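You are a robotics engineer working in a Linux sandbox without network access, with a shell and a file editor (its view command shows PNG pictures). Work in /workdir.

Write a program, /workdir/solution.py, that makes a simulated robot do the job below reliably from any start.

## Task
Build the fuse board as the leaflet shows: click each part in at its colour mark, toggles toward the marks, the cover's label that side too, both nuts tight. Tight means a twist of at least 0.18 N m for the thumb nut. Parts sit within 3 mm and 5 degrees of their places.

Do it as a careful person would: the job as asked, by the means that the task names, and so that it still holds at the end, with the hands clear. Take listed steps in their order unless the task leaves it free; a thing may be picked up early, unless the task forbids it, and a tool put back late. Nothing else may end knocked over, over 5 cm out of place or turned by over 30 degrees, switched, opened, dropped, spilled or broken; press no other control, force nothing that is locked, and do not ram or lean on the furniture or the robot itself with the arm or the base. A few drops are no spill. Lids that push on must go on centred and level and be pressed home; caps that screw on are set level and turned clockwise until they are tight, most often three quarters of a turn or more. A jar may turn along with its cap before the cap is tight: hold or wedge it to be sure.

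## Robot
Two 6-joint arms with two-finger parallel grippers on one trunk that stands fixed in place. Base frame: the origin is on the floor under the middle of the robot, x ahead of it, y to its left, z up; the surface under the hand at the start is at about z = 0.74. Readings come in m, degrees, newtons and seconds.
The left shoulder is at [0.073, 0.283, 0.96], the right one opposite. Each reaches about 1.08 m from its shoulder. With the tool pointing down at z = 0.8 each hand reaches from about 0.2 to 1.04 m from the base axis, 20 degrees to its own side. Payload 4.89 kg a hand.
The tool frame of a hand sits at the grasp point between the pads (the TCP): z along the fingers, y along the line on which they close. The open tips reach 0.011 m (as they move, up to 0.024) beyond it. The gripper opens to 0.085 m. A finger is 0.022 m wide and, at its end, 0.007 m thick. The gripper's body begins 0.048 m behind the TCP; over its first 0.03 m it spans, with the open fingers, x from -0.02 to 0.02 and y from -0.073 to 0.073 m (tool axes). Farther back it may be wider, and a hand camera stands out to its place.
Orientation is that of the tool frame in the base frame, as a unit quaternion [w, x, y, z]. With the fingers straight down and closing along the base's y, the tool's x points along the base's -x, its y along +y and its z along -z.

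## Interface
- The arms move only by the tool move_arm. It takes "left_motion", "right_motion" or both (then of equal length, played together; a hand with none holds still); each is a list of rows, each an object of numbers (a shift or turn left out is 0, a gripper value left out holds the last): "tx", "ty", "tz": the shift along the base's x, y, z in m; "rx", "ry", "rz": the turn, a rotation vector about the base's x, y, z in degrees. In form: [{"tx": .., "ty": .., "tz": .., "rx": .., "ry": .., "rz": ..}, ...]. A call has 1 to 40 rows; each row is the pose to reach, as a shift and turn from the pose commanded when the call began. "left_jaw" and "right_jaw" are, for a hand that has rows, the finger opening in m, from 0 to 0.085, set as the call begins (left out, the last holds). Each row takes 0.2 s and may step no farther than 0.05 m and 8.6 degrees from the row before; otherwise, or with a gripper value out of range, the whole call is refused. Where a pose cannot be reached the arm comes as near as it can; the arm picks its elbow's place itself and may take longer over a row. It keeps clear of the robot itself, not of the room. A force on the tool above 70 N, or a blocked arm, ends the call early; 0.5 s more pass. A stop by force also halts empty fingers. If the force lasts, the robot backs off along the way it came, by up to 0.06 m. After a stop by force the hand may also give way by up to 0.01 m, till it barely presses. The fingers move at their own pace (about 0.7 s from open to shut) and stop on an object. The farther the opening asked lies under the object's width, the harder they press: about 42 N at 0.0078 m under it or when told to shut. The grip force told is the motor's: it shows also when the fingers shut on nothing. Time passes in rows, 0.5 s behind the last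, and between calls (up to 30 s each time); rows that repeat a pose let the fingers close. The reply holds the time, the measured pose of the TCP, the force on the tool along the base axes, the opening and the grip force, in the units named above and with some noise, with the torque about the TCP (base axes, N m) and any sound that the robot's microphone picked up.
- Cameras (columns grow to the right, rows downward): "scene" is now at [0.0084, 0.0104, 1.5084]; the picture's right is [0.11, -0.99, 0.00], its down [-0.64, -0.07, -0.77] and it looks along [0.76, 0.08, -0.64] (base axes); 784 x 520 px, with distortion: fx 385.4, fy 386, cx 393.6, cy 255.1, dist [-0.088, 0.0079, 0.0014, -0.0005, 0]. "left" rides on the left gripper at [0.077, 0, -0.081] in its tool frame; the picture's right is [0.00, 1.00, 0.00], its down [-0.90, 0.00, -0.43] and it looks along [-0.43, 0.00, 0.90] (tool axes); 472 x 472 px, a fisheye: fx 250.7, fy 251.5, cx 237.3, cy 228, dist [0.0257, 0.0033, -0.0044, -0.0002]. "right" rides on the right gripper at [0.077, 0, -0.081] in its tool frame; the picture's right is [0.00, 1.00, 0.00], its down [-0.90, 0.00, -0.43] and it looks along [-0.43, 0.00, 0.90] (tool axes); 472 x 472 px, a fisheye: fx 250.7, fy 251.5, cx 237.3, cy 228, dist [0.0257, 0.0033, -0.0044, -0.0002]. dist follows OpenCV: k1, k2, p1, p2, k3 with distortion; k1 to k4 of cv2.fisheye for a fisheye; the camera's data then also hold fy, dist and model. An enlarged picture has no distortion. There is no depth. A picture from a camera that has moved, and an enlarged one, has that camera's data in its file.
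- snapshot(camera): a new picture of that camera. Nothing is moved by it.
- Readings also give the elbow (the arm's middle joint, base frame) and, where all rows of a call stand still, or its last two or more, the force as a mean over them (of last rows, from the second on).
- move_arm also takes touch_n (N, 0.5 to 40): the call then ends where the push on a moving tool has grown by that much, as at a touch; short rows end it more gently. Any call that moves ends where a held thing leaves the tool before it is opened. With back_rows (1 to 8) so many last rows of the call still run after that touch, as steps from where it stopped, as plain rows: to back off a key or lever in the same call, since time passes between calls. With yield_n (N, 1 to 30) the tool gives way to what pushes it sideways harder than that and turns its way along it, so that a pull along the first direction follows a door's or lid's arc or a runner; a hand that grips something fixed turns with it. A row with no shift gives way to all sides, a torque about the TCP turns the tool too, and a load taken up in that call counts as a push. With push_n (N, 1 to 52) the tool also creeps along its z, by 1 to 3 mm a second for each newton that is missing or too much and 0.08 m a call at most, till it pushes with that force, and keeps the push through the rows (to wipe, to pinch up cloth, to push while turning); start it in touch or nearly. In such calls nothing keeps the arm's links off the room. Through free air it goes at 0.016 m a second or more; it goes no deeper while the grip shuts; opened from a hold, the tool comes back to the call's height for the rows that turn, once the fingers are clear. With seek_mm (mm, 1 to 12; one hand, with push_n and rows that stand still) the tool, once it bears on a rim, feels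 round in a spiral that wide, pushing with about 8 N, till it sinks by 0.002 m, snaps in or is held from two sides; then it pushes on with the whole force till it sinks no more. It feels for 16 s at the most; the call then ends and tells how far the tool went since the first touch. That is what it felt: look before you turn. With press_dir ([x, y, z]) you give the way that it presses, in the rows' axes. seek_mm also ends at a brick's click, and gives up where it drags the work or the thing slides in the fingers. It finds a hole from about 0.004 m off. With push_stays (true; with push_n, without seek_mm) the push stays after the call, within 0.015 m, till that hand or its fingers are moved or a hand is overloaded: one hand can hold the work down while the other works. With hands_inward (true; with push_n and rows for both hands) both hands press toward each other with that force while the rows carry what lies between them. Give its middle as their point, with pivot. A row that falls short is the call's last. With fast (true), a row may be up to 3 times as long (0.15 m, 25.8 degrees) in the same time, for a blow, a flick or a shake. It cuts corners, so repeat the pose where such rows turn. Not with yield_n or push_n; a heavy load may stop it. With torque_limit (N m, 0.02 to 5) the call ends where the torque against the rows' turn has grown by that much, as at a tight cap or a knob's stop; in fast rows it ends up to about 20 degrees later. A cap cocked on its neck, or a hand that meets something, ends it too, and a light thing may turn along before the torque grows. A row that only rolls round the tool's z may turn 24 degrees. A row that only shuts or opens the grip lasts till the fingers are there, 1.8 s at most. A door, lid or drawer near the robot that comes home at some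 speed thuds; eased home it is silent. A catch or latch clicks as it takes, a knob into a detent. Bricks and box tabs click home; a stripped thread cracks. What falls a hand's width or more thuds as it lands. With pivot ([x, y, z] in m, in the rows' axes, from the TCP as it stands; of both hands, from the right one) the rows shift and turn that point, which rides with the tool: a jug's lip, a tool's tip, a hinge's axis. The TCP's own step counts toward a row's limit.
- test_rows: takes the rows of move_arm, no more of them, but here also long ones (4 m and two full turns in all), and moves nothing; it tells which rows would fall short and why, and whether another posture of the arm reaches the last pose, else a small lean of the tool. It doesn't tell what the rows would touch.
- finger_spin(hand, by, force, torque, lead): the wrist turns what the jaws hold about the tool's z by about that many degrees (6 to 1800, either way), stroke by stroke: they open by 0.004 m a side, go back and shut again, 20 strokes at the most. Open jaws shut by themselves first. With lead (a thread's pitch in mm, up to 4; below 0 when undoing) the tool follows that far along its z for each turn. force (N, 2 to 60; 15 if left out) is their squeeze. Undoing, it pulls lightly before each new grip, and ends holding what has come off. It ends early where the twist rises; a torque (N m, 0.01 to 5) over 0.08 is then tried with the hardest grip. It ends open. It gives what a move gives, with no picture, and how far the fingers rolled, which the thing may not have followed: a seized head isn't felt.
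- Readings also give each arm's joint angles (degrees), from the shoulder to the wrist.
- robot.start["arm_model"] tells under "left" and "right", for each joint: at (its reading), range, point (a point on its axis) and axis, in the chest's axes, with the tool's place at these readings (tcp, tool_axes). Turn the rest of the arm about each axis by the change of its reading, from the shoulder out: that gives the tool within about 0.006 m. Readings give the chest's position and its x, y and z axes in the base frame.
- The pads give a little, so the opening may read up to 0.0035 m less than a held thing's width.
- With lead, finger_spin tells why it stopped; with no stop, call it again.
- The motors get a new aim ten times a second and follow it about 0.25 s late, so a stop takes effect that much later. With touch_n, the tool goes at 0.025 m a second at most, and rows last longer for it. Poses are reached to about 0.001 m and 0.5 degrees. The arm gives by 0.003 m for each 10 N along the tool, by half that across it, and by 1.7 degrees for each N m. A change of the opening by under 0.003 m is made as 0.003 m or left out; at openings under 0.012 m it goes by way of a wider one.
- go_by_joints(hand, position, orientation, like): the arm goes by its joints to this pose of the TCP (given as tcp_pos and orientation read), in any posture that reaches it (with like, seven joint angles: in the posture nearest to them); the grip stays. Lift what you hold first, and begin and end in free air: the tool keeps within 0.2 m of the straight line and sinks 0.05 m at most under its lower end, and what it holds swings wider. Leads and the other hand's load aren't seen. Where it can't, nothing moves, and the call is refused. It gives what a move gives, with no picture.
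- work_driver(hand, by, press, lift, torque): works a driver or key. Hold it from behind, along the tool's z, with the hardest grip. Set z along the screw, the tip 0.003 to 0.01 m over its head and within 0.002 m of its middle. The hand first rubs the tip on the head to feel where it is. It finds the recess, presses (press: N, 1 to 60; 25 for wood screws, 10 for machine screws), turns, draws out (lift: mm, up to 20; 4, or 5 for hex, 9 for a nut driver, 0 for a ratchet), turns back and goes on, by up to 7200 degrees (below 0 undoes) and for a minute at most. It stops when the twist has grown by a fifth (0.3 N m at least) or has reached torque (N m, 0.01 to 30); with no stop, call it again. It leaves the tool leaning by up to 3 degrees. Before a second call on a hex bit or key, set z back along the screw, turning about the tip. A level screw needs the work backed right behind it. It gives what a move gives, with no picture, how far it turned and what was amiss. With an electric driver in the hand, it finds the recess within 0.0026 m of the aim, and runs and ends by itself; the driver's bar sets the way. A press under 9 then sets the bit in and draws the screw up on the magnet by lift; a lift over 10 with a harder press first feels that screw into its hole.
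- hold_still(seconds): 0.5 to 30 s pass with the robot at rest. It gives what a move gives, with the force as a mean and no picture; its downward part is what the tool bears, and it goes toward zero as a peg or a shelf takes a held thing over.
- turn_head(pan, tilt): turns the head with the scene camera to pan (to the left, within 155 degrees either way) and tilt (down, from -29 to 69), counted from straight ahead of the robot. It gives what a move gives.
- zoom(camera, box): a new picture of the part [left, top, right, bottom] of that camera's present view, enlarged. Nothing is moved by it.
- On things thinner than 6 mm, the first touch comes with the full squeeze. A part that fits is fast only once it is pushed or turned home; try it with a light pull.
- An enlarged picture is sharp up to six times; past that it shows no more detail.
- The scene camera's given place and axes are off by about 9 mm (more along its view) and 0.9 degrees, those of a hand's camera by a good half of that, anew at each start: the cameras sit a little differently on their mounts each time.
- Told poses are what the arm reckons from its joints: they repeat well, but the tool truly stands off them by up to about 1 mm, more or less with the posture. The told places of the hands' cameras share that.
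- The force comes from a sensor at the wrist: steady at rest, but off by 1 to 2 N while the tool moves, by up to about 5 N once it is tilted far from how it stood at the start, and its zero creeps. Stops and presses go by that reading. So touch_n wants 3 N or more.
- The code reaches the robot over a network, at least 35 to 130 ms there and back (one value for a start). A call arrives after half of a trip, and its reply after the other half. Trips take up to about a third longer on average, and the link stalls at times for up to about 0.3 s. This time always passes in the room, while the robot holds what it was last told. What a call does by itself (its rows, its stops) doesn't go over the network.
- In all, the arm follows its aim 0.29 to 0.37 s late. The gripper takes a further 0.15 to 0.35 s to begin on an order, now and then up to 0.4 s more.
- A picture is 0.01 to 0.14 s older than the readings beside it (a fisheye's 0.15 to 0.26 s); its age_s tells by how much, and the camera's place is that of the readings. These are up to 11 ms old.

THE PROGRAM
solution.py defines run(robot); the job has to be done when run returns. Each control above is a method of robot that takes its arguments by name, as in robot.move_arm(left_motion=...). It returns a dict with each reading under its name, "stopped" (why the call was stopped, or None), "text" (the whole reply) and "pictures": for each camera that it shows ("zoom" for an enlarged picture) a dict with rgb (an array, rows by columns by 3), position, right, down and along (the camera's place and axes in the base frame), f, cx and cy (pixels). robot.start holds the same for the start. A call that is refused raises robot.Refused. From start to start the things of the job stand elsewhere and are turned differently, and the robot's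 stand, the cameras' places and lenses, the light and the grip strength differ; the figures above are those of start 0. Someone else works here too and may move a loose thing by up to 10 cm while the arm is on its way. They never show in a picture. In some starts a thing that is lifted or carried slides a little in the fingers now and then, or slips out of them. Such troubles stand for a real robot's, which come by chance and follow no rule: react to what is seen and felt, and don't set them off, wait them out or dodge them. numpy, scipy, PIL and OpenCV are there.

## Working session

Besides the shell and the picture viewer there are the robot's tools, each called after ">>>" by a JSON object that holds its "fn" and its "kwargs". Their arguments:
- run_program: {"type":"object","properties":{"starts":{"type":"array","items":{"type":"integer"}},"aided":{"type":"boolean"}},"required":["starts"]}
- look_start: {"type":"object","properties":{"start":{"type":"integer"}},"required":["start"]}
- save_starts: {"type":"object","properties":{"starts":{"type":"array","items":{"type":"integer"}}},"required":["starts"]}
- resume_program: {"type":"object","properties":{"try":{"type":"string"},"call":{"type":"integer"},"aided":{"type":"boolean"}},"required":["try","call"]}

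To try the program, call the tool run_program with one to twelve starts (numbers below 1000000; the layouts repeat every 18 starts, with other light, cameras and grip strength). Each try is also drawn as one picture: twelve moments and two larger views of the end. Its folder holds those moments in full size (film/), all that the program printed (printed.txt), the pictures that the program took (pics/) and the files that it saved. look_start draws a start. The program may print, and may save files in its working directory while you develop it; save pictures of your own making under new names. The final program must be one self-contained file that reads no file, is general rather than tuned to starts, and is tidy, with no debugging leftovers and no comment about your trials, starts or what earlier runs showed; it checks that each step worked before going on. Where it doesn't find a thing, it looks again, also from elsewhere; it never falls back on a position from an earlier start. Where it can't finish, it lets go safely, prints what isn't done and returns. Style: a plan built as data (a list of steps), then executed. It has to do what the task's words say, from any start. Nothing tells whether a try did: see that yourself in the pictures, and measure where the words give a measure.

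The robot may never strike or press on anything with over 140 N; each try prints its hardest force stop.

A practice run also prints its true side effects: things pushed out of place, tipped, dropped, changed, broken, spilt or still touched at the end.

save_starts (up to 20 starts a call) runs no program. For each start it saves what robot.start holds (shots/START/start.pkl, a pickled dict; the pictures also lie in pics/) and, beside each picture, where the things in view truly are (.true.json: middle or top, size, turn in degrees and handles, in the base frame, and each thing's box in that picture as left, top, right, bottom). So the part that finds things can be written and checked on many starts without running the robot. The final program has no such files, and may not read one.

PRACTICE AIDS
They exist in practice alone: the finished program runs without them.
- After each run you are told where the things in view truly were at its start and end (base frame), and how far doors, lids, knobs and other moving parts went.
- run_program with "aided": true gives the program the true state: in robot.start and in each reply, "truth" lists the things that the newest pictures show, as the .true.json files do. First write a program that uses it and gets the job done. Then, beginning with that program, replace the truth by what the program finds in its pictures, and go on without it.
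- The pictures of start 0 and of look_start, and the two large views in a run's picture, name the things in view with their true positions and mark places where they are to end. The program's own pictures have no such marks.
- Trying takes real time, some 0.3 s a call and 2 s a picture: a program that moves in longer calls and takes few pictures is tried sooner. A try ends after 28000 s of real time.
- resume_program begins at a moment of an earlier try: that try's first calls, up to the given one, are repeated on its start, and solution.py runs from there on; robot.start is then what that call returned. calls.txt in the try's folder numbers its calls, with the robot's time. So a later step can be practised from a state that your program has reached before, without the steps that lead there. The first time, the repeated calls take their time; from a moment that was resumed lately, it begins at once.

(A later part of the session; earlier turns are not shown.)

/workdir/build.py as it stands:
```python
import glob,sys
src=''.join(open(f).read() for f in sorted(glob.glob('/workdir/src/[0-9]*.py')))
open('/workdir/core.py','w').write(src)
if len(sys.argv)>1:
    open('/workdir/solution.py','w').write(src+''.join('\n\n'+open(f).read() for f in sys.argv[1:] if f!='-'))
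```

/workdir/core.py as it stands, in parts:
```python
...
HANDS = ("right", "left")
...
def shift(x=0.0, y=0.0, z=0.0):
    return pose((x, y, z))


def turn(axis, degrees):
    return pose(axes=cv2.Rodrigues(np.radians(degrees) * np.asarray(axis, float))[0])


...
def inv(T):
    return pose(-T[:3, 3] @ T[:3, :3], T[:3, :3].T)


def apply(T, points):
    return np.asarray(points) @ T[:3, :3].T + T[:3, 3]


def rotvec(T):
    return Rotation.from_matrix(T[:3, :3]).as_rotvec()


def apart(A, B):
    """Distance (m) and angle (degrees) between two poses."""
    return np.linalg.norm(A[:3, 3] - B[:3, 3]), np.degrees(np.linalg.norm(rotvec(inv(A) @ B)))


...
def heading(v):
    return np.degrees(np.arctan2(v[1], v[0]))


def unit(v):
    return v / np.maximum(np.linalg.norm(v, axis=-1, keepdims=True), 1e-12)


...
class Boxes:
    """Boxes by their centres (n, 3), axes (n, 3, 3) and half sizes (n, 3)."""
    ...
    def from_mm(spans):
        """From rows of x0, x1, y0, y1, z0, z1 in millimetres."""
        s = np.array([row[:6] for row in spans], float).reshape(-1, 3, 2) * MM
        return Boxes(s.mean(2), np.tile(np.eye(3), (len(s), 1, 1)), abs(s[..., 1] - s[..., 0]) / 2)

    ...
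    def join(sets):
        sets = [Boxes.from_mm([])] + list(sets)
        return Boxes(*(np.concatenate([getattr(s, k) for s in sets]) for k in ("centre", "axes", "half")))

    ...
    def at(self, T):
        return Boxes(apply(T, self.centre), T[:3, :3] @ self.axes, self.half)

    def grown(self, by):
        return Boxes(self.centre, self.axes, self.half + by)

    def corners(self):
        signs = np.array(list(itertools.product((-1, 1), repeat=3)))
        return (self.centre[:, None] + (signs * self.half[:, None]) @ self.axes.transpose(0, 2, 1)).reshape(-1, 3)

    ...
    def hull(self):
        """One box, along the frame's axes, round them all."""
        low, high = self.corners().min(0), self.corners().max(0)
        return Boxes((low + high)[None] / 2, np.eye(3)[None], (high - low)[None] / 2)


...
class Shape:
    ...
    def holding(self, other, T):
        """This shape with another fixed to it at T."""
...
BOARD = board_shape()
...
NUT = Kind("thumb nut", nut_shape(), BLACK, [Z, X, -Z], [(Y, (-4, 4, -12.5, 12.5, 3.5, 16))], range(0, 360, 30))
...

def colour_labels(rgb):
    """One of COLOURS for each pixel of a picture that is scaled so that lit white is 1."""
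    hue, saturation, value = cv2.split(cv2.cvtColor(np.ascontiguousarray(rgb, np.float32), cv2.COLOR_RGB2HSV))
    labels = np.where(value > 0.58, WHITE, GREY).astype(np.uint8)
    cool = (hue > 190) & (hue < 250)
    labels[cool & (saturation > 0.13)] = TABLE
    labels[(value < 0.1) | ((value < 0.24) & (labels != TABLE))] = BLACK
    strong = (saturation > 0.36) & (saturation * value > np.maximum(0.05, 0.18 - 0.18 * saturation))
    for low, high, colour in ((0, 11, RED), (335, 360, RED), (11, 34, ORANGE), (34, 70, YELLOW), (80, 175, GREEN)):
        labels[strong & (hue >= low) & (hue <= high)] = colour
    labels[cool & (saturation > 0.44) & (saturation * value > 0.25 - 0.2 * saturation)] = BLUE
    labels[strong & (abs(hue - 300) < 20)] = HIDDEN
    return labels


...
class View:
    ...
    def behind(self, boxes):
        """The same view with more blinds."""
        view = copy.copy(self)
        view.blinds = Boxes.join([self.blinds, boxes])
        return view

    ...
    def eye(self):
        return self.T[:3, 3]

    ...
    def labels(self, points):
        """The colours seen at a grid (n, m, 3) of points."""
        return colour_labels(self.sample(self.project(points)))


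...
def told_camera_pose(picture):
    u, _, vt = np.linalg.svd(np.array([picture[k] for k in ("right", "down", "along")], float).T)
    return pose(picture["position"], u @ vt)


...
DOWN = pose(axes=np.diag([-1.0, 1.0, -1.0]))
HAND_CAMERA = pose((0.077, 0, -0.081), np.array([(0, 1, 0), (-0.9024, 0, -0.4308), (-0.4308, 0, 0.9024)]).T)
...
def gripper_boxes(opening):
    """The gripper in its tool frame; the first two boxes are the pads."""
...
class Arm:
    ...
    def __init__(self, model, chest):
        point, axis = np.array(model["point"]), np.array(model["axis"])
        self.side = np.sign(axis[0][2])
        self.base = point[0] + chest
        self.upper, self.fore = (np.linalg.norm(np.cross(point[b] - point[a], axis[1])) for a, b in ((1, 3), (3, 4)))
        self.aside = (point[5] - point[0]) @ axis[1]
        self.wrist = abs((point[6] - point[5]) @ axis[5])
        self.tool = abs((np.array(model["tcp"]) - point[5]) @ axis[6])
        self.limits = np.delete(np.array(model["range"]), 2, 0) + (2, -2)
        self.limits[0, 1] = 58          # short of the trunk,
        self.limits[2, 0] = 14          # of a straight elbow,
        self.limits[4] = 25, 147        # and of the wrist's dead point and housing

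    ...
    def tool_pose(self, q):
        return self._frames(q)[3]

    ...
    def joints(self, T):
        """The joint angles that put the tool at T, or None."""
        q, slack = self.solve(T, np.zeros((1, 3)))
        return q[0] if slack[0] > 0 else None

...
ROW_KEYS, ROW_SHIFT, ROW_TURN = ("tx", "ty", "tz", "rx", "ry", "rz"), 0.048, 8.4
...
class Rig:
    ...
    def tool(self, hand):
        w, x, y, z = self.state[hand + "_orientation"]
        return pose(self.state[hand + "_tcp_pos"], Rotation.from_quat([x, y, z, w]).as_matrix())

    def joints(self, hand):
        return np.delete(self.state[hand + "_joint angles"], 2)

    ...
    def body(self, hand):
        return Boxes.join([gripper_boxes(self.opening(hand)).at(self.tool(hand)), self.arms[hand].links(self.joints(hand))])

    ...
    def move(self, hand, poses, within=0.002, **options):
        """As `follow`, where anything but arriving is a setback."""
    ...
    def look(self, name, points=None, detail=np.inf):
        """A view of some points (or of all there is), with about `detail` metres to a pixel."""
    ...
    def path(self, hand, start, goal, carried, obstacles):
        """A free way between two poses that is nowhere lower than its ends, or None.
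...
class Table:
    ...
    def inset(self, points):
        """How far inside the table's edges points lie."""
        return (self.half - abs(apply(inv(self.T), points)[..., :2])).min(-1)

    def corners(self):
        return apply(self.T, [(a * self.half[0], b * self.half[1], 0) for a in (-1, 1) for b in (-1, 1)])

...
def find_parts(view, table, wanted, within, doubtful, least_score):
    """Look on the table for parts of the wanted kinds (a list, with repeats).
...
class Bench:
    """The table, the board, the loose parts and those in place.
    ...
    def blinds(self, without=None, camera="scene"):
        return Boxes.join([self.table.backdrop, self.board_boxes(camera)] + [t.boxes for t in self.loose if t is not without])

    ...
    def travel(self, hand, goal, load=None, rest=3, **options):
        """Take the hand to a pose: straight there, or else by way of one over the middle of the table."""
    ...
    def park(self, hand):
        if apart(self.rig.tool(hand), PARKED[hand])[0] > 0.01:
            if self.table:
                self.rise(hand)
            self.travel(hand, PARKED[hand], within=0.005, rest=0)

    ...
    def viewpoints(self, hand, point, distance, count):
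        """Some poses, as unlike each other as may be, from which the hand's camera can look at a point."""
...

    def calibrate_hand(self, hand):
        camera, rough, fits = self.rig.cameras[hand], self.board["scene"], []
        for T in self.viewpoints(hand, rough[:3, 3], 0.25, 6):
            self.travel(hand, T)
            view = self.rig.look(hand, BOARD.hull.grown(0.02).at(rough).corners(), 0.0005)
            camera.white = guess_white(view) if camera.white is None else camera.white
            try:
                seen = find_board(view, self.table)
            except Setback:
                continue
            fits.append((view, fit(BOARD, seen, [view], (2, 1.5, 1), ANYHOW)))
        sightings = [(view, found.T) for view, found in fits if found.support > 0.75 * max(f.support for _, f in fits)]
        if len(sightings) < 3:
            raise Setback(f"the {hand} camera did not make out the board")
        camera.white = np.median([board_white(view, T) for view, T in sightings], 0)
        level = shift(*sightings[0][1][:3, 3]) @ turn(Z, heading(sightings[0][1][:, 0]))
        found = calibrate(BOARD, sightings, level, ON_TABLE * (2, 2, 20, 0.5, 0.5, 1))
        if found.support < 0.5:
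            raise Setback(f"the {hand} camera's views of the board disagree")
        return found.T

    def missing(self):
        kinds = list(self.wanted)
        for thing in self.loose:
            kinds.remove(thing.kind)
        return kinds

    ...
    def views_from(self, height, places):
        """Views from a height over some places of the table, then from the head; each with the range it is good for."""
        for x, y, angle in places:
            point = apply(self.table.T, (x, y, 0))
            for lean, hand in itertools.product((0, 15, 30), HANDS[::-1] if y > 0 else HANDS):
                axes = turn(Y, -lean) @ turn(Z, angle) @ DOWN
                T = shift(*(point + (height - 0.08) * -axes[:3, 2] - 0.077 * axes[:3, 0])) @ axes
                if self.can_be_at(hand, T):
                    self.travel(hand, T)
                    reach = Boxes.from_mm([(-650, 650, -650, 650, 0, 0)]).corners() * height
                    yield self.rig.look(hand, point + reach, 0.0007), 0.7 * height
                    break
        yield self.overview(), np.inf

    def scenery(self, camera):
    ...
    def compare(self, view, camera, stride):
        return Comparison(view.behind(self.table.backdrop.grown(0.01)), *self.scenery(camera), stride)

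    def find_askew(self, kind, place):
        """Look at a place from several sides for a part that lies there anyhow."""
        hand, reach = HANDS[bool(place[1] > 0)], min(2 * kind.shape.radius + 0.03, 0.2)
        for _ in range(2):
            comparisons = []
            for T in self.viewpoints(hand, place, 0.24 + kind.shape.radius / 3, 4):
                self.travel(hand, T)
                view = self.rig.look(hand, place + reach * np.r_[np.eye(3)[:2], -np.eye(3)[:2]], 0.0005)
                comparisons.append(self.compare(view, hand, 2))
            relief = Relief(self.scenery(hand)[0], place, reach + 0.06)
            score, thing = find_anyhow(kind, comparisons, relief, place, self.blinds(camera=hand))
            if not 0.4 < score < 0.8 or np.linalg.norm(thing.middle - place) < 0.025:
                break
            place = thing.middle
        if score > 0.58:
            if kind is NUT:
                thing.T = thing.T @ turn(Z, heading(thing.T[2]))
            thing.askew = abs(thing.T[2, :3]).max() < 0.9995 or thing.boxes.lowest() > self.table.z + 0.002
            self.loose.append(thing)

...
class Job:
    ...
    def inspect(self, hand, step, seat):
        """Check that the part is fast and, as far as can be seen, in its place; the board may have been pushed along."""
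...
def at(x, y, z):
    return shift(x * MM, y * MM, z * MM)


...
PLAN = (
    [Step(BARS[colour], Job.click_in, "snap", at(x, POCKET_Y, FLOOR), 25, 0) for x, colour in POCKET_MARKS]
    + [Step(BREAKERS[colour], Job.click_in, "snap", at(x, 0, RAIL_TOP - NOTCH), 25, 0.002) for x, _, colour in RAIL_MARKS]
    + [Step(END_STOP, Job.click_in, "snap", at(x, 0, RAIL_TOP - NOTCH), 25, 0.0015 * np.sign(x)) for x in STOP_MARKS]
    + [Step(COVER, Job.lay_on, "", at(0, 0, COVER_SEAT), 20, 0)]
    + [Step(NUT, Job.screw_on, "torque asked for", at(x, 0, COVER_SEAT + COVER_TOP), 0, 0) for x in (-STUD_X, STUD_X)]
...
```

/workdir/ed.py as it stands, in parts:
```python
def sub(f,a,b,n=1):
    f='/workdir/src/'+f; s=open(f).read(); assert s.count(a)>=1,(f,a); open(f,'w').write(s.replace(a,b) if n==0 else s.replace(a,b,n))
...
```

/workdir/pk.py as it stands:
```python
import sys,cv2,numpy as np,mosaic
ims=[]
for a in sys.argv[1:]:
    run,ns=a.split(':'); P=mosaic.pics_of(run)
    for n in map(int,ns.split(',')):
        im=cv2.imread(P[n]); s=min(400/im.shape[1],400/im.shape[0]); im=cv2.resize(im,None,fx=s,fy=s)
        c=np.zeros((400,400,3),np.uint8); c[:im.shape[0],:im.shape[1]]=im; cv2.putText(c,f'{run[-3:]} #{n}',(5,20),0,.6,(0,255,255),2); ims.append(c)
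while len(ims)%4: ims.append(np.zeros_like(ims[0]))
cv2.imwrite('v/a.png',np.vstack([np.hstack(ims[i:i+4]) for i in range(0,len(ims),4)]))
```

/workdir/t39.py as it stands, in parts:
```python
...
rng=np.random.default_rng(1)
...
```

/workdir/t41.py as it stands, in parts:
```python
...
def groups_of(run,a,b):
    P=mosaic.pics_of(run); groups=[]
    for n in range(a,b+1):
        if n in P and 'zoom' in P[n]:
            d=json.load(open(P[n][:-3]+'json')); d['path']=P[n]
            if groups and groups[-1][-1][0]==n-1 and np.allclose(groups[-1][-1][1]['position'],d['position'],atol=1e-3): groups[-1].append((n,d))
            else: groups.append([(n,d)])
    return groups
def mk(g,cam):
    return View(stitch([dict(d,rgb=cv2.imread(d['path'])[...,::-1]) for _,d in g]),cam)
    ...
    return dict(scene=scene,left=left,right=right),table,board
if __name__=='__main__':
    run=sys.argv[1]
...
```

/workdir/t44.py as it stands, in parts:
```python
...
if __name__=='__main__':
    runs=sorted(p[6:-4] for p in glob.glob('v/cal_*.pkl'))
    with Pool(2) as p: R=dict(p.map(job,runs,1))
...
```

View /workdir/v/a.png

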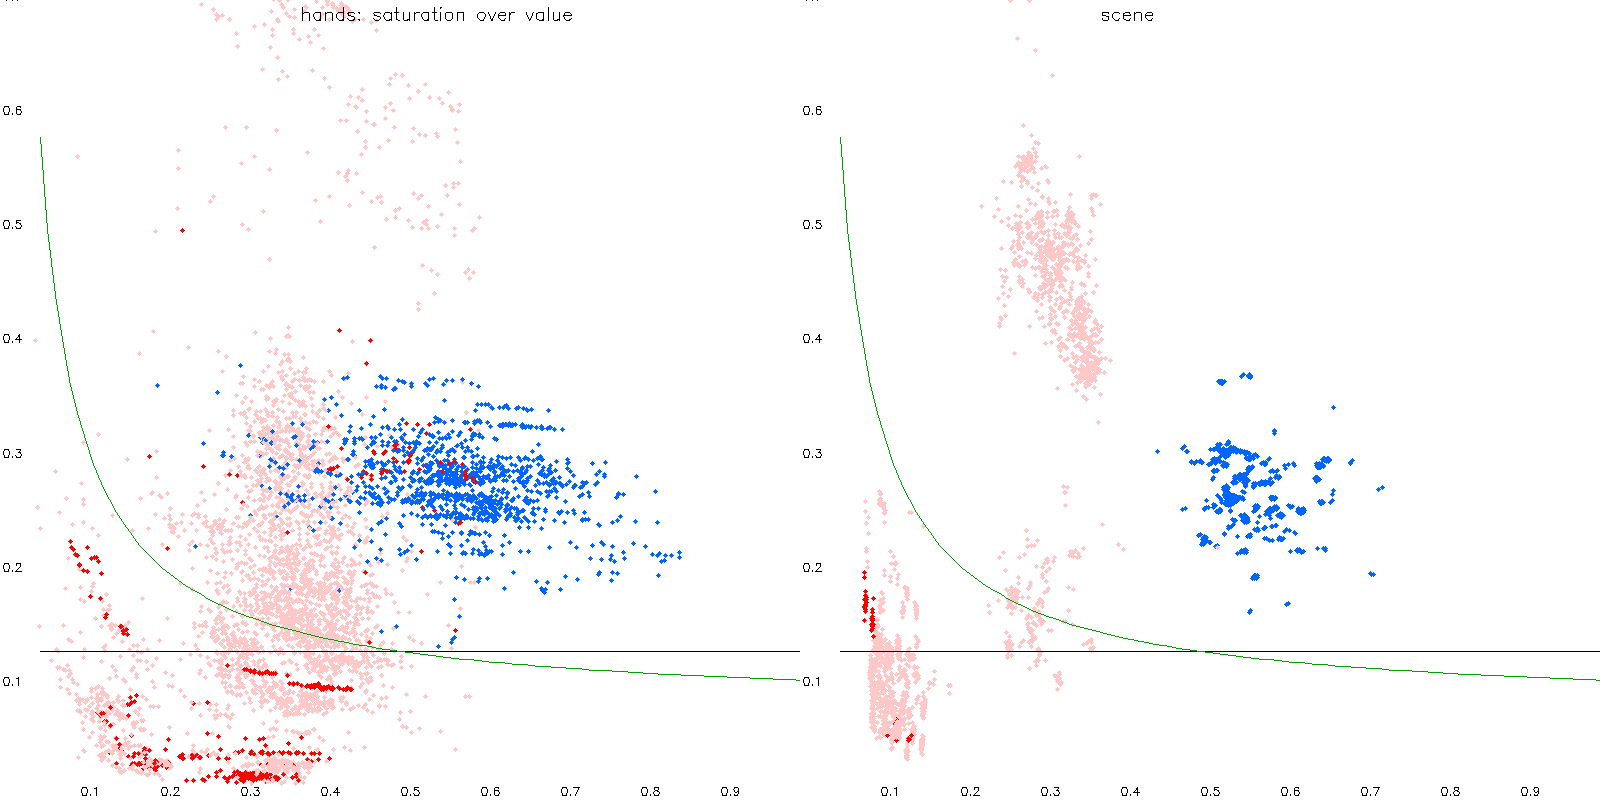

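```bash
cd /workdir && sed -n '796,812p' runs/028_start232/calls.txt; cat > t46.py <<'EOF'
from t41 import *
run='028_start232'
cams,table,board=pickle.load(open(f'v/cal_{run}.pkl','rb'))
class R: start=pickle.load(open('shots/16/start.pkl','rb'))
rig=Rig(R); b=Bench(rig,[NUT,NUT]); b.table,b.board=table,board
for s in PLAN[:-2]: b.assembly=b.assembly.holding(s.kind.shape,s.seat)
print(table.T[:3,3],table.half,heading(table.T[:,0]))
G=groups_of(run,799,803); A=[];B=[]
for g in G:
    T=told_camera_pose(g[0][1]); tool=T@inv(rig.perch['left']); print(g[0][0],tool[:3,3],tool[:3,2],rig.arms['left'].joints(tool))
    d=g[0][1]; ray=T[:3,:3]@unit(np.array([(236-d['cx'])/d['f'],(236-d['cy'])/d['f'],1])); M=np.eye(3)-np.outer(ray,ray); A.append(M); B.append(M@T[:3,3])
place=np.linalg.lstsq(np.vstack(A),np.concatenate(B),rcond=None)[0]; print('place',place,table.inset(place))
for T in b.viewpoints('left',place,.24+NUT.shape.radius/3,4): print(T[:3,3],T[:3,2],rig.arms['left'].joints(T))
print(rig.arms['left'].limits); print(R.start['arm_model']['left']['range'])
EOF
python3 t46.py; python3 pk.py 028_start232:694,719,727,743,790,799,801,803
```

```text
796 1285.7 s zoom
797 1296.6 s move_arm
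798 1300.3 s move_arm
799 1300.4 s zoom
800 1305.2 s move_arm
801 1305.3 s zoom
802 1310.1 s move_arm
803 1310.1 s zoom
804 1312.7 s move_arm
805 1313.6 s move_arm
806 1314.6 s move_arm
807 1320.2 s move_arm
808 1322.7 s move_arm
809 1322.8 s zoom
810 1322.8 s zoom
811 1322.9 s zoom
812 1323.0 s zoom
[0.776  0.096  0.7396] [0.36  0.704] 0.0
799 [0.4156 0.6376 0.8679] [ 0.0028  0.003  -1.    ] [ -50.243     1.976   132.6323  134.8411   89.9882 -140.4673]
801 [0.3881 0.5958 0.8682] [ 0.0031  0.0067 -1.    ] [-49.2211  -4.6617 139.0368 134.7826  90.1142 -19.2107]
803 [0.4394 0.5929 0.8678] [ 0.0003  0.0057 -1.    ] [-43.1283   2.03   132.5951 134.8629  90.225  106.4843]
place [0.4145 0.6073 0.7112] -0.001461666713112042
[0.3787 0.6207 0.8534] [ 0.1535  0.0811 -0.9848] [ -56.3716   -4.8207  146.3994  150.3859   85.2448 -116.0052]
[0.3897 0.593  0.8515] [ 0.  0. -1.] [-48.7962  -2.0258 140.0099 137.984   90.     -18.7962]
[0.4073 0.5711 0.8534] [ 0.1535  0.0811 -0.9848] [-46.4371  -4.2236 146.1621 151.4269  86.8281  73.8262]
[0.4174 0.6101 0.8543] [ 0.1535  0.0811 -0.9848] [-49.7159  -0.4721 142.3729 151.1948  86.2929 160.5855]
[[-168.   58.]
 [ -93.  110.]
 [  14.  162.]
 [ -64.  271.]
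 [  25.  147.]
 [-173.  173.]]
[[-170.0, 170.0], [-95.0, 112.0], [0.0, 0.0], [2.0, 164.0], [-66.0, 273.0], [-170.0, 170.0], [-175.0, 175.0]]
```

View /workdir/v/a.png

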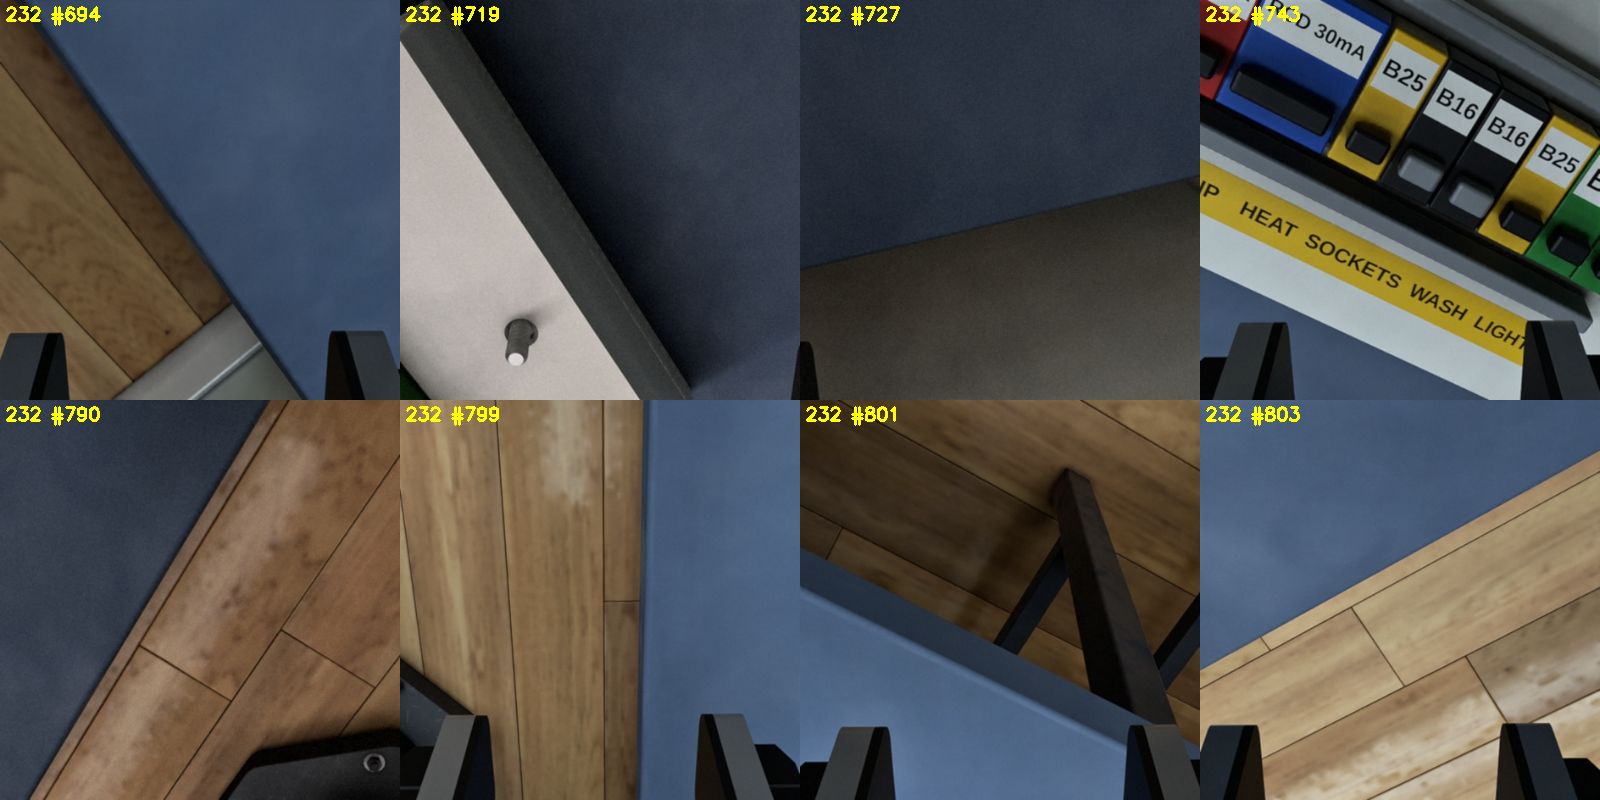

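```bash
cd /workdir && cat >> t46.py <<'EOF'
tools=[told_camera_pose(g[0][1])@inv(rig.perch['left']) for g in G]
d=.24+NUT.shape.radius/3
pl=np.mean([apply(t@HAND_CAMERA,d*Z) for t in tools],0); print([apply(t@HAND_CAMERA,d*Z) for t in tools])
for T in b.viewpoints('left',pl,d,4): print(T[:3,3],T[:3,2],rig.arms['left'].joints(T)); last=T
print(repr(last.round(4)),repr(tools[-1].round(4)))
EOF
python3 t46.py | tail -18
```

```text
 [ -93.  110.]
 [  14.  162.]
 [ -64.  271.]
 [  25.  147.]
 [-173.  173.]]
[[-170.0, 170.0], [-95.0, 112.0], [0.0, 0.0], [2.0, 164.0], [-66.0, 273.0], [-170.0, 170.0], [-175.0, 175.0]]
[array([0.4159, 0.6094, 0.7275]), array([0.4133, 0.611 , 0.7281]), array([0.4147, 0.6082, 0.7276])]
[0.4146 0.6382 0.868 ] [ 0.  0. -1.] [ -50.3922    1.9649  132.5344  134.4993   90.     -140.3922]
[0.3898 0.5952 0.868 ] [ 0.  0. -1.] [-49.0249  -4.3141 138.6181 134.304   90.     -19.0249]
[0.4394 0.5952 0.868 ] [ 0.  0. -1.] [-43.5055   2.1795 132.3079 134.4875  90.     106.4945]
[0.3784 0.5912 0.865 ] [ 0.414   0.2213 -0.8829] [-61.0899 -10.6188 160.708  174.1324  75.2017 152.0783]
array([[ 0.7629,  0.4966,  0.414 ,  0.3784],
       [ 0.4448, -0.8678,  0.2213,  0.5912],
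       [ 0.4692,  0.0153, -0.8829,  0.865 ],
       [ 0.    ,  0.    ,  0.    ,  1.    ]]) array([[ 0.8626, -0.5058,  0.0003,  0.4394],
       [-0.5058, -0.8626,  0.0057,  0.5929],
       [-0.0026, -0.0051, -1.    ,  0.8678],
       [ 0.    ,  0.    ,  0.    ,  1.    ]])
```

```bash
cd /workdir && cat > solution.py <<'EOF'
import sys; sys.path.insert(0,'/workdir')
from core import *
np.set_printoptions(suppress=True,linewidth=200,precision=1)
def run(robot):
    rig=Rig(robot); arm=rig.arms['left']
    start=arm.tool_pose(np.array([-50,-5,130,125,90,100.]))
    rig.move('left',rig.path('left',rig.tool('left'),start,gripper_boxes(.085),Boxes.join([])))
    base=rig.tool('left')
    for pitch,lean,roll in ((-24,75,152),(-24,90,0),(0,90,100),(0,90,0),(-40,90,100),(20,90,100)):
        out=[]
        for elbow in range(146,164,2):
            q=np.array([-55,-12,elbow,-12+elbow-pitch,lean,roll],float); T=arm.tool_pose(q)
            q0=rig.joints('left')
            P=[arm.tool_pose(q0+s*(q-q0)) for s in np.linspace(.05,1,20)]
            motion=[np.r_[U[:3,3]-base[:3,3],np.degrees(rotvec(U@inv(base)))] for U in P]
            r=robot.test_rows(left_motion=[dict(zip(ROW_KEYS,m.round(5).tolist())) for m in motion])
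            out.append((elbow,r['text'][:230]))
        last=None
        for e,t in out:
            if t[:25]!=last: print(pitch,lean,roll,e,t.replace('\n',' '))
            last=t[:25]
EOF
```

```text
(no output)
```

>>> {"fn": "run_program", "kwargs": {"starts": [232]}}

```text
start 232: the program ran to its end; ended at 9 s after 55 calls; force stops 0; side effects: none; picture: runs/029_start232/film.png
truly, at the start (base frame, m): fuse board cover middle [0.728, 0.457, 0.769], turned -82.0 degrees; main switch middle [0.745, -0.117, 0.758], turned -148.0 degrees; trip switch middle [0.537, -0.301, 0.758], turned 82.0 degrees; yellow breaker middle [0.832, -0.255, 0.749], turned -168.0 degrees; black breaker middle [0.532, -0.406, 0.749], turned 128.0 degrees; black breaker middle [0.615, -0.217, 0.749], turned 147.0 degrees; yellow breaker middle [0.639, -0.368, 0.749], turned -10.0 degrees; green breaker middle [0.822, -0.065, 0.749], turned -174.0 degrees; green breaker middle [0.717, -0.233, 0.749], turned -46.0 degrees; end stop middle [0.691, -0.334, 0.745], turned -126.0 degrees; thumb nut middle [0.581, 0.413, 0.748], turned 38.0 degrees; end stop middle [0.791, -0.418, 0.745], turned 76.0 degrees; thumb nut middle [0.543, 0.33, 0.748], turned -168.0 degrees; neutral bar middle [0.496, 0.02, 0.747], turned -102.0 degrees; neutral bar middle [0.616, -0.128, 0.747], turned -180.0 degrees; earth bar middle [0.528, -0.117, 0.747], turned -164.0 degrees
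truly, at the end (base frame, m): fuse board cover middle [0.728, 0.457, 0.769], turned -82.0 degrees; main switch middle [0.745, -0.117, 0.758], turned -148.0 degrees; trip switch middle [0.537, -0.301, 0.758], turned 82.0 degrees; yellow breaker middle [0.832, -0.255, 0.749], turned -168.0 degrees; black breaker middle [0.532, -0.406, 0.749], turned 128.0 degrees; black breaker middle [0.615, -0.217, 0.749], turned 147.0 degrees; yellow breaker middle [0.639, -0.368, 0.749], turned -10.0 degrees; green breaker middle [0.822, -0.065, 0.749], turned -174.0 degrees; green breaker middle [0.717, -0.233, 0.749], turned -46.0 degrees; end stop middle [0.691, -0.334, 0.745], turned -126.0 degrees; thumb nut middle [0.581, 0.413, 0.748], turned 38.0 degrees; end stop middle [0.791, -0.418, 0.745], turned 76.0 degrees; thumb nut middle [0.543, 0.33, 0.748], turned -168.0 degrees; neutral bar middle [0.496, 0.02, 0.747], turned -102.0 degrees; neutral bar middle [0.616, -0.128, 0.747], turned -180.0 degrees; earth bar middle [0.528, -0.117, 0.747], turned -164.0 degrees
-24 75 152 146 every row is in reach
-24 75 152 162 left hand would fall short: row 19, 20 (row 19: the arm would meet the robot's body; short by 0.004 m and 2.0 degrees; no clear posture reaches the last pose from here; it does with the tool turned by [13.0, -6.0, 5.0] degrees abo
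-24 90 0 146 every row is in reach
-24 90 0 162 left hand would fall short: row 19, 20 (row 19: the arm would meet the robot's body; short by 0.003 m and 3.0 degrees; no clear posture reaches the last pose from here; it does with the tool turned by [-8.0, -11.0, -6.0] degrees a
0 90 100 146 every row is in reach
0 90 100 160 left hand would fall short: row 20 (row 20: the arm would meet the robot's body; short by 0.006 m and 0.0 degrees; no clear posture reaches the last pose from here; it does with the tool turned by [14.0, -6.0, 0.0] degrees about t
0 90 0 146 every row is in reach
0 90 0 160 left hand would fall short: row 20 (row 20: the arm would meet the robot's body; short by 0.006 m and 3.0 degrees; no clear posture reaches the last pose from here; it does with the tool turned by [-15.0, -3.0, 0.0] degrees about 
-40 90 100 146 every row is in reach
-40 90 100 160 left hand would fall short: row 20 (row 20: the arm would meet the robot's body; short by 0.003 m and 1.0 degrees; no clear posture reaches the last pose from here; it does with the tool turned by [13.0, -7.0, 2.0] degrees about t
20 90 100 146 every row is in reach
20 90 100 160 left hand would fall short: row 20 (row 20: the arm would meet the robot's body; short by 0.009 m and 1.0 degrees; no clear posture reaches the last pose from here; it does with the tool turned by [14.0, -6.0, -1.0] degrees about
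```

```bash
cd /workdir && cat ed.py && cat > e1.py <<'EOF'
from ed import *
sub('''        self.limits[2, 0] = 14          # of a straight elbow,''','''        self.limits[2] = 14, 156        # of a straight or a folded elbow,''')
sub('''    labels[cool & (saturation > 0.13)] = TABLE
''','''    labels[cool & (saturation > 0.13) & ((saturation - 0.09) * value > 0.02)] = TABLE      # black may be bluish too
''')
sub('''    def calibrate_hand(self, hand):
        camera, rough, fits = self.rig.cameras[hand], self.board["scene"], []
        for T in self.viewpoints(hand, rough[:3, 3], 0.25, 6):
            self.travel(hand, T)
            view = self.rig.look(hand, BOARD.hull.grown(0.02).at(rough).corners(), 0.0005)
''','''    def views_at(self, hand, poses, points, detail):
        """A view of some points from each of the poses that the hand gets to."""
        for T in poses:
            try:
                self.travel(hand, T)
            except Setback as setback:
                print(f"leaving out a view: {setback}")
            else:
                yield self.rig.look(hand, points, detail)

    def calibrate_hand(self, hand):
        camera, rough, fits = self.rig.cameras[hand], self.board["scene"], []
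        poses = self.viewpoints(hand, rough[:3, 3], 0.25, 6)
        for view in self.views_at(hand, poses, BOARD.hull.grown(0.02).at(rough).corners(), 0.0005):
''')
sub('''                    self.travel(hand, T)
                    reach = Boxes.from_mm([(-650, 650, -650, 650, 0, 0)]).corners() * height
                    yield self.rig.look(hand, point + reach, 0.0007), 0.7 * height
                    break
''','''                    reach = Boxes.from_mm([(-650, 650, -650, 650, 0, 0)]).corners() * height
                    for view in self.views_at(hand, [T], point + reach, 0.0007):
                        yield view, 0.7 * height
                    break
''')
sub('''            comparisons = []
            for T in self.viewpoints(hand, place, 0.24 + kind.shape.radius / 3, 4):
                self.travel(hand, T)
                view = self.rig.look(hand, place + reach * np.r_[np.eye(3)[:2], -np.eye(3)[:2]], 0.0005)
                comparisons.append(self.compare(view, hand, 2))
''','''            poses = self.viewpoints(hand, place, 0.24 + kind.shape.radius / 3, 4)
            views = self.views_at(hand, poses, place + reach * np.array([X, Y, -X, -Y]), 0.0005)
            comparisons = [self.compare(view, hand, 2) for view in views]
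''')
EOF
python3 e1.py && python3 build.py && diff <(cat src_027/*.py) <(cat src/*.py) | head -80
cat > solution.py <<'EOF'
import sys; sys.path.insert(0,'/workdir')
from core import *
np.set_printoptions(suppress=True,linewidth=200,precision=2)
def run(robot):
    rig=Rig(robot); b=Bench(rig,[]); rng=np.random.default_rng(int(robot.start['pictures']['scene']['f']*1000))
    for h in HANDS: b.park(h)
    for hand in HANDS:
        arm=rig.arms[hand]; n=bad=0; other=HANDS[hand==HANDS[0]]
        base=rig.tool(hand); obst=rig.body(other).grown(.015)
        while n<500:
            a=rng.uniform(0,2*np.pi)
            T=shift(rng.uniform(.36,1.1),rng.uniform(-.75,.75),rng.choice([.76,.85,.95]))@turn((np.cos(a),np.sin(a),0),rng.uniform(0,60))@turn(Z,rng.uniform(0,360))@DOWN
            q=arm.joints(T)
            if q is None: continue
            P=rig.path(hand,base,T,gripper_boxes(.085),obst)
            if not P or len(P)>40 or max(apart(base,U)[1] for U in P)>178: continue
            motion=[np.r_[U[:3,3]-base[:3,3],np.degrees(rotvec(U@inv(base)))] for U in P]
            try: r=robot.test_rows(**{hand+'_motion':[dict(zip(ROW_KEYS,m.round(5).tolist())) for m in motion]})
            except robot.Refused as e: continue
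            n+=1
            if not r['text'].startswith('every'):
                bad+=1; t=r['text']; print(hand[0],T[:3,3],q.round().astype(int),len(P),t[t.find('(')+1:][:80])
        print(hand,bad,'of',n)
EOF
```

```text
def sub(f,a,b,n=1):
    f='/workdir/src/'+f; s=open(f).read(); assert s.count(a)>=1,(f,a); open(f,'w').write(s.replace(a,b) if n==0 else s.replace(a,b,n))
def cut(f,a,b,new):
    f='/workdir/src/'+f; s=open(f).read(); i=s.index(a); j=s.index(b,i) if b else len(s); open(f,'w').write(s[:i]+new+s[j:])Traceback (most recent call last):
  File "/workdir/e1.py", line 2, in <module>
    sub('''        self.limits[2, 0] = 14          # of a straight elbow,''','''        self.limits[2] = 14, 156        # of a straight or a folded elbow,''')
    ~~~^^^^^^^^^^^^^^^^^^^^^^^^^^^^^^^^^^^^^^^^^^^^^^^^^^^^^^^^^^^^^^^^^^^^^^^^^^^^^^^^^^^^^^^^^^^^^^^^^^^^^^^^^^^^^^^^^^^^^^^^^^^^^^^^^^^^^^^^^^^^^^^^^^^^^^^
TypeError: sub() missing 1 required positional argument: 'b'
```

>>> {"fn": "run_program", "kwargs": {"starts": [232]}}

```text
start 232: the program ran to its end; ended at 99 s after 1002 calls; force stops 0; side effects: none; picture: runs/030_start232/film.png
truly, at the start (base frame, m): fuse board cover middle [0.728, 0.457, 0.769], turned -82.0 degrees; main switch middle [0.745, -0.117, 0.758], turned -148.0 degrees; trip switch middle [0.537, -0.301, 0.758], turned 82.0 degrees; yellow breaker middle [0.832, -0.255, 0.749], turned -168.0 degrees; black breaker middle [0.532, -0.406, 0.749], turned 128.0 degrees; black breaker middle [0.615, -0.217, 0.749], turned 147.0 degrees; yellow breaker middle [0.639, -0.368, 0.749], turned -10.0 degrees; green breaker middle [0.822, -0.065, 0.749], turned -174.0 degrees; green breaker middle [0.717, -0.233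, 0.749], turned -46.0 degrees; end stop middle [0.691, -0.334, 0.745], turned -126.0 degrees; thumb nut middle [0.581, 0.413, 0.748], turned 38.0 degrees; end stop middle [0.791, -0.418, 0.745], turned 76.0 degrees; thumb nut middle [0.543, 0.33, 0.748], turned -168.0 degrees; neutral bar middle [0.496, 0.02, 0.747], turned -102.0 degrees; neutral bar middle [0.616, -0.128, 0.747], turned -180.0 degrees; earth bar middle [0.528, -0.117, 0.747], turned -164.0 degrees
truly, at the end (base frame, m): fuse board cover middle [0.728, 0.457, 0.769], turned -82.0 degrees; main switch middle [0.745, -0.117, 0.758], turned -148.0 degrees; trip switch middle [0.537, -0.301, 0.758], turned 82.0 degrees; yellow breaker middle [0.832, -0.255, 0.749], turned -168.0 degrees; black breaker middle [0.532, -0.406, 0.749], turned 128.0 degrees; black breaker middle [0.615, -0.217, 0.749], turned 147.0 degrees; yellow breaker middle [0.639, -0.368, 0.749], turned -10.0 degrees; green breaker middle [0.822, -0.065, 0.749], turned -174.0 degrees; green breaker middle [0.717, -0.233, 0.749], turned -46.0 degrees; end stop middle [0.691, -0.334, 0.745], turned -126.0 degrees; thumb nut middle [0.581, 0.413, 0.748], turned 38.0 degrees; end stop middle [0.791, -0.418, 0.745], turned 76.0 degrees; thumb nut middle [0.543, 0.33, 0.748], turned -168.0 degrees; neutral bar middle [0.496, 0.02, 0.747], turned -102.0 degrees; neutral bar middle [0.616, -0.128, 0.747], turned -180.0 degrees; earth bar middle [0.528, -0.117, 0.747], turned -164.0 degrees
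r [ 0.79 -0.14  0.85] [  23   54   60  106  130 -167] 27 row 26: joint 6 at its end (1 is at the shoulder); short by 0.002 m and 20.0 deg
r [ 0.76 -0.05  0.76] [  20   58   60  112   96 -163] 27 row 27: joint 6 at its end (1 is at the shoulder); short by 0.002 m and 21.0 deg
r [ 0.7  -0.67  0.85] [-41  38  84 111  66 153] 29 row 27: joint 6 at its end (1 is at the shoulder); short by 0.003 m and 42.0 deg
r [0.43 0.14 0.95] [  49   39   63   82  103 -172] 28 row 23: joint 6 at its end (1 is at the shoulder); short by 0.004 m and 45.0 deg
r [ 0.49 -0.05  0.95] [  33   28   82   86  106 -164] 27 row 25: joint 6 at its end (1 is at the shoulder); short by 0.003 m and 34.0 deg
r [ 0.71 -0.1   0.95] [  13   38   65   95   84 -171] 28 row 28: joint 6 at its end (1 is at the shoulder); short by 0.002 m and 13.0 deg
right 6 of 500
l [ 0.73 -0.19  0.76] [  42   71   45  131  121 -152] 28 row 27: joint 6 at its end (1 is at the shoulder); short by 0.003 m and 34.0 deg
l [0.39 0.72 0.76] [-48  29 139 184 111 132] 25 row 25: joint 6 at its end (1 is at the shoulder); short by 0.004 m and 48.0 deg
l [0.38 0.63 0.76] [-68  31 159 209  69  55] 25 row 24: the arm would meet the robot's body; short by 0.009 m and 2.0 degrees; a
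l [ 0.38 -0.09  0.95] [  53   31   77   86  109 -137] 22 row 21: joint 6 at its end (1 is at the shoulder); short by 0.005 m and 53.0 deg
l [ 0.44 -0.17  0.85] [  40   37   86  118   73 -143] 24 row 24: joint 6 at its end (1 is at the shoulder); short by 0.004 m and 42.0 deg
l [ 0.38 -0.12  0.95] [  52   28   83  101  102 -148] 24 row 22: joint 6 at its end (1 is at the shoulder); short by 0.004 m and 49.0 deg
l [0.69 0.67 0.95] [-30  22 100 142  98 171] 32 row 29: joint 6 at its end (1 is at the shoulder); short by 0.002 m and 30.0 deg
l [0.86 0.7  0.85] [-28  56  50 107  92 156] 29 row 29: joint 6 at its end (1 is at the shoulder); short by 0.003 m and 29.0 deg
l [0.37 0.61 0.85] [-78   1 140 114  58 118] 23 row 21: joint 6 at its end (1 is at the shoulder); short by 0.005 m and 69.0 deg
l [0.51 0.09 0.85] [  10   20  120  140   62 -173] 28 row 28: joint 6 at its end (1 is at the shoulder); short by 0.003 m and 10.0 deg
left 10 of 500
```

```bash
cd /workdir && python3 - <<'EOF'
s=open('e1.py').read()
parts=s.split("sub('''")
files=['40_arm.py','30_vision.py','70_bench.py','70_bench.py','70_bench.py']
open('e1.py','w').write(parts[0]+''.join(f"sub('{f}','''"+p for f,p in zip(files,parts[1:])))
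EOF
python3 e1.py && python3 build.py - && diff <(cat src_027/*.py) <(cat src/*.py) | head -80; awk 'length>130' solution.py
```

```text
424c424
<     labels[cool & (saturation > 0.13)] = TABLE
---
>     labels[cool & (saturation > 0.13) & ((saturation - 0.09) * value > 0.02)] = TABLE      # black may be bluish too
779c779
<         self.limits[2, 0] = 14          # of a straight elbow,
---
>         self.limits[2] = 14, 156        # of a straight or a folded elbow,
1663a1664,1673
>     def views_at(self, hand, poses, points, detail):
>         """A view of some points from each of the poses that the hand gets to."""
>         for T in poses:
>             try:
>                 self.travel(hand, T)
>             except Setback as setback:
>                 print(f"leaving out a view: {setback}")
>             else:
>                 yield self.rig.look(hand, points, detail)
> 
1666,1668c1676,1677
<         for T in self.viewpoints(hand, rough[:3, 3], 0.25, 6):
<             self.travel(hand, T)
<             view = self.rig.look(hand, BOARD.hull.grown(0.02).at(rough).corners(), 0.0005)
---
>         poses = self.viewpoints(hand, rough[:3, 3], 0.25, 6)
>         for view in self.views_at(hand, poses, BOARD.hull.grown(0.02).at(rough).corners(), 0.0005):
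1724d1732
<                     self.travel(hand, T)
1726c1734,1735
<                     yield self.rig.look(hand, point + reach, 0.0007), 0.7 * height
---
>                     for view in self.views_at(hand, [T], point + reach, 0.0007):
>                         yield view, 0.7 * height
1743,1747c1752,1754
<             comparisons = []
<             for T in self.viewpoints(hand, place, 0.24 + kind.shape.radius / 3, 4):
<                 self.travel(hand, T)
<                 view = self.rig.look(hand, place + reach * np.r_[np.eye(3)[:2], -np.eye(3)[:2]], 0.0005)
<                 comparisons.append(self.compare(view, hand, 2))
---
>             poses = self.viewpoints(hand, place, 0.24 + kind.shape.radius / 3, 4)
>             views = self.views_at(hand, poses, place + reach * np.array([X, Y, -X, -Y]), 0.0005)
>             comparisons = [self.compare(view, hand, 2) for view in views]
```

```bash
cd /workdir && cat > t47.py <<'EOF'
from t41 import *
import os,inspect
from multiprocessing import Pool
new=core.colour_labels
src=inspect.getsource(new).replace(" & ((saturation - 0.09) * value > 0.02)","").replace('def colour_labels','def old_labels')
exec(src,core.__dict__); old=core.old_labels
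class R: start=pickle.load(open('shots/16/start.pkl','rb'))
perch=Rig(R).perch
def survey(run,cams,table,board,G):
    b=Bench(None,[s.kind for s in PLAN]); b.table,b.board=table,board
    views=[]
    for g in G:
        d=g[0][1]; pos=np.array(d['position'])
        cam='scene' if pos[2]>1.4 else HANDS[bool(apply(inv(table.T),pos)[1]>0)]
        v=mk(g,cams[cam])
        if cam!='scene': v.blinds=gripper_boxes(.085).at(v.told@inv(perch[cam]))
        views.append((v,np.inf if cam=='scene' else .7*.42))
    for least in (.7,.6):
        for v,within in views:
            if b.missing(): b.loose+=find_parts(v.behind(b.blinds()),table,b.missing(),within,[],least)
        if least==.7: first=len(b.missing())
    return b,first,views
def job(run):
    cams,table,board=pickle.load(open(f'v/cal_{run}.pkl','rb'))
    G=groups_of(run,0,140)[14:19]; G=list(itertools.takewhile(lambda g:g[0][1]['position'][2]>1.05,G))
    out=[]
    for f in (old,new):
        core.colour_labels=f; out.append(survey(run,cams,table,board,G))
    (a,fa,_),(b,fb,views)=out; worst=0; wa=0
    for t in a.loose:
        c=[u for u in b.loose if u.kind is t.kind]
        if c:
            u=min(c,key=lambda u:np.linalg.norm(u.middle-t.middle)); worst=max(worst,np.linalg.norm(u.middle-t.middle))
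            if t.kind is not NUT: wa=max(wa,min(apart(t.T@k,u.T)[1] for k in t.kind.alike))
    return f"{run} views{len(G)} old {fa} {[k.name for k in a.missing()]} new {fb} {[k.name for k in b.missing()]} diff {worst*1e3:.1f}mm {wa:.0f}deg"
if __name__=='__main__':
    runs=sorted((p[6:-4] for p in glob.glob('v/cal_*.pkl')),reverse=True)
    runs=[r for r in runs if r>='018' and not r.startswith('025')]
    with Pool(2) as p:
        for r in p.imap(job,runs): print(r,flush=True)
EOF
OMP_NUM_THREADS=1 OPENBLAS_NUM_THREADS=1 python3 t47.py > v/t47.txt 2>&1; cat v/t47.txt
```

```text
028_start232 views5 old 0 [] new 0 [] diff 3.0mm 0deg
028_start227 views5 old 2 ['earth bar'] new 1 ['earth bar'] diff 0.2mm 0deg
028_start224 views5 old 0 [] new 0 [] diff 0.0mm 0deg
028_start221 views5 old 1 [] new 0 [] diff 3.2mm 0deg
028_start215 views5 old 1 [] new 0 [] diff 0.0mm 0deg
028_start213 views5 old 0 [] new 0 [] diff 0.1mm 1deg
027_start216 views5 old 0 [] new 0 [] diff 0.0mm 0deg
027_start211 views5 old 1 [] new 0 [] diff 0.0mm 0deg
027_start208 views5 old 0 [] new 0 [] diff 0.0mm 0deg
027_start207 views5 old 0 [] new 0 [] diff 0.0mm 0deg
027_start205 views5 old 0 [] new 0 [] diff 0.0mm 0deg
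027_start204 views5 old 1 [] new 1 [] diff 0.0mm 0deg
024_start203 views5 old 0 [] new 0 [] diff 0.0mm 0deg
024_start202 views5 old 0 [] new 0 [] diff 0.0mm 0deg
024_start201 views5 old 0 [] new 0 [] diff 0.0mm 0deg
024_start200 views5 old 0 [] new 0 [] diff 0.3mm 0deg
024_start199 views5 old 0 [] new 0 [] diff 0.0mm 0deg
024_start198 views0 old 16 ['neutral bar', 'neutral bar', 'earth bar', 'main switch', 'trip switch', 'yellow breaker', 'black breaker', 'black breaker', 'yellow breaker', 'green breaker', 'green breaker', 'end stop', 'end stop', 'cover', 'thumb nut', 'thumb nut'] new 16 ['neutral bar', 'neutral bar', 'earth bar', 'main switch', 'trip switch', 'yellow breaker', 'black breaker', 'black breaker', 'yellow breaker', 'green breaker', 'green breaker', 'end stop', 'end stop', 'cover', 'thumb nut', 'thumb nut'] diff 0.0mm 0deg
023_start82 views5 old 0 [] new 0 [] diff 0.0mm 0deg
023_start75 views5 old 0 [] new 0 [] diff 0.0mm 0deg
023_start68 views5 old 0 [] new 0 [] diff 0.1mm 0deg
023_start59 views5 old 0 [] new 0 [] diff 1.1mm 0deg
022_start71 views5 old 0 [] new 0 [] diff 0.0mm 0deg
022_start68 views5 old 0 [] new 0 [] diff 0.0mm 0deg
022_start66 views5 old 2 [] new 0 [] diff 0.0mm 0deg
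022_start63 views5 old 1 [] new 1 [] diff 0.1mm 0deg
022_start62 views5 old 0 [] new 0 [] diff 0.0mm 0deg
022_start59 views5 old 0 [] new 0 [] diff 1.3mm 0deg
018_start122 views5 old 0 [] new 0 [] diff 1.0mm 0deg
018_start116 views5 old 0 [] new 0 [] diff 0.0mm 0deg
018_start106 views5 old 0 [] new 0 [] diff 0.0mm 0deg
018_start104 views5 old 1 [] new 0 [] diff 0.1mm 0deg
018_start102 views5 old 0 [] new 0 [] diff 0.0mm 0deg
018_start101 views5 old 0 [] new 0 [] diff 0.1mm 0deg
```

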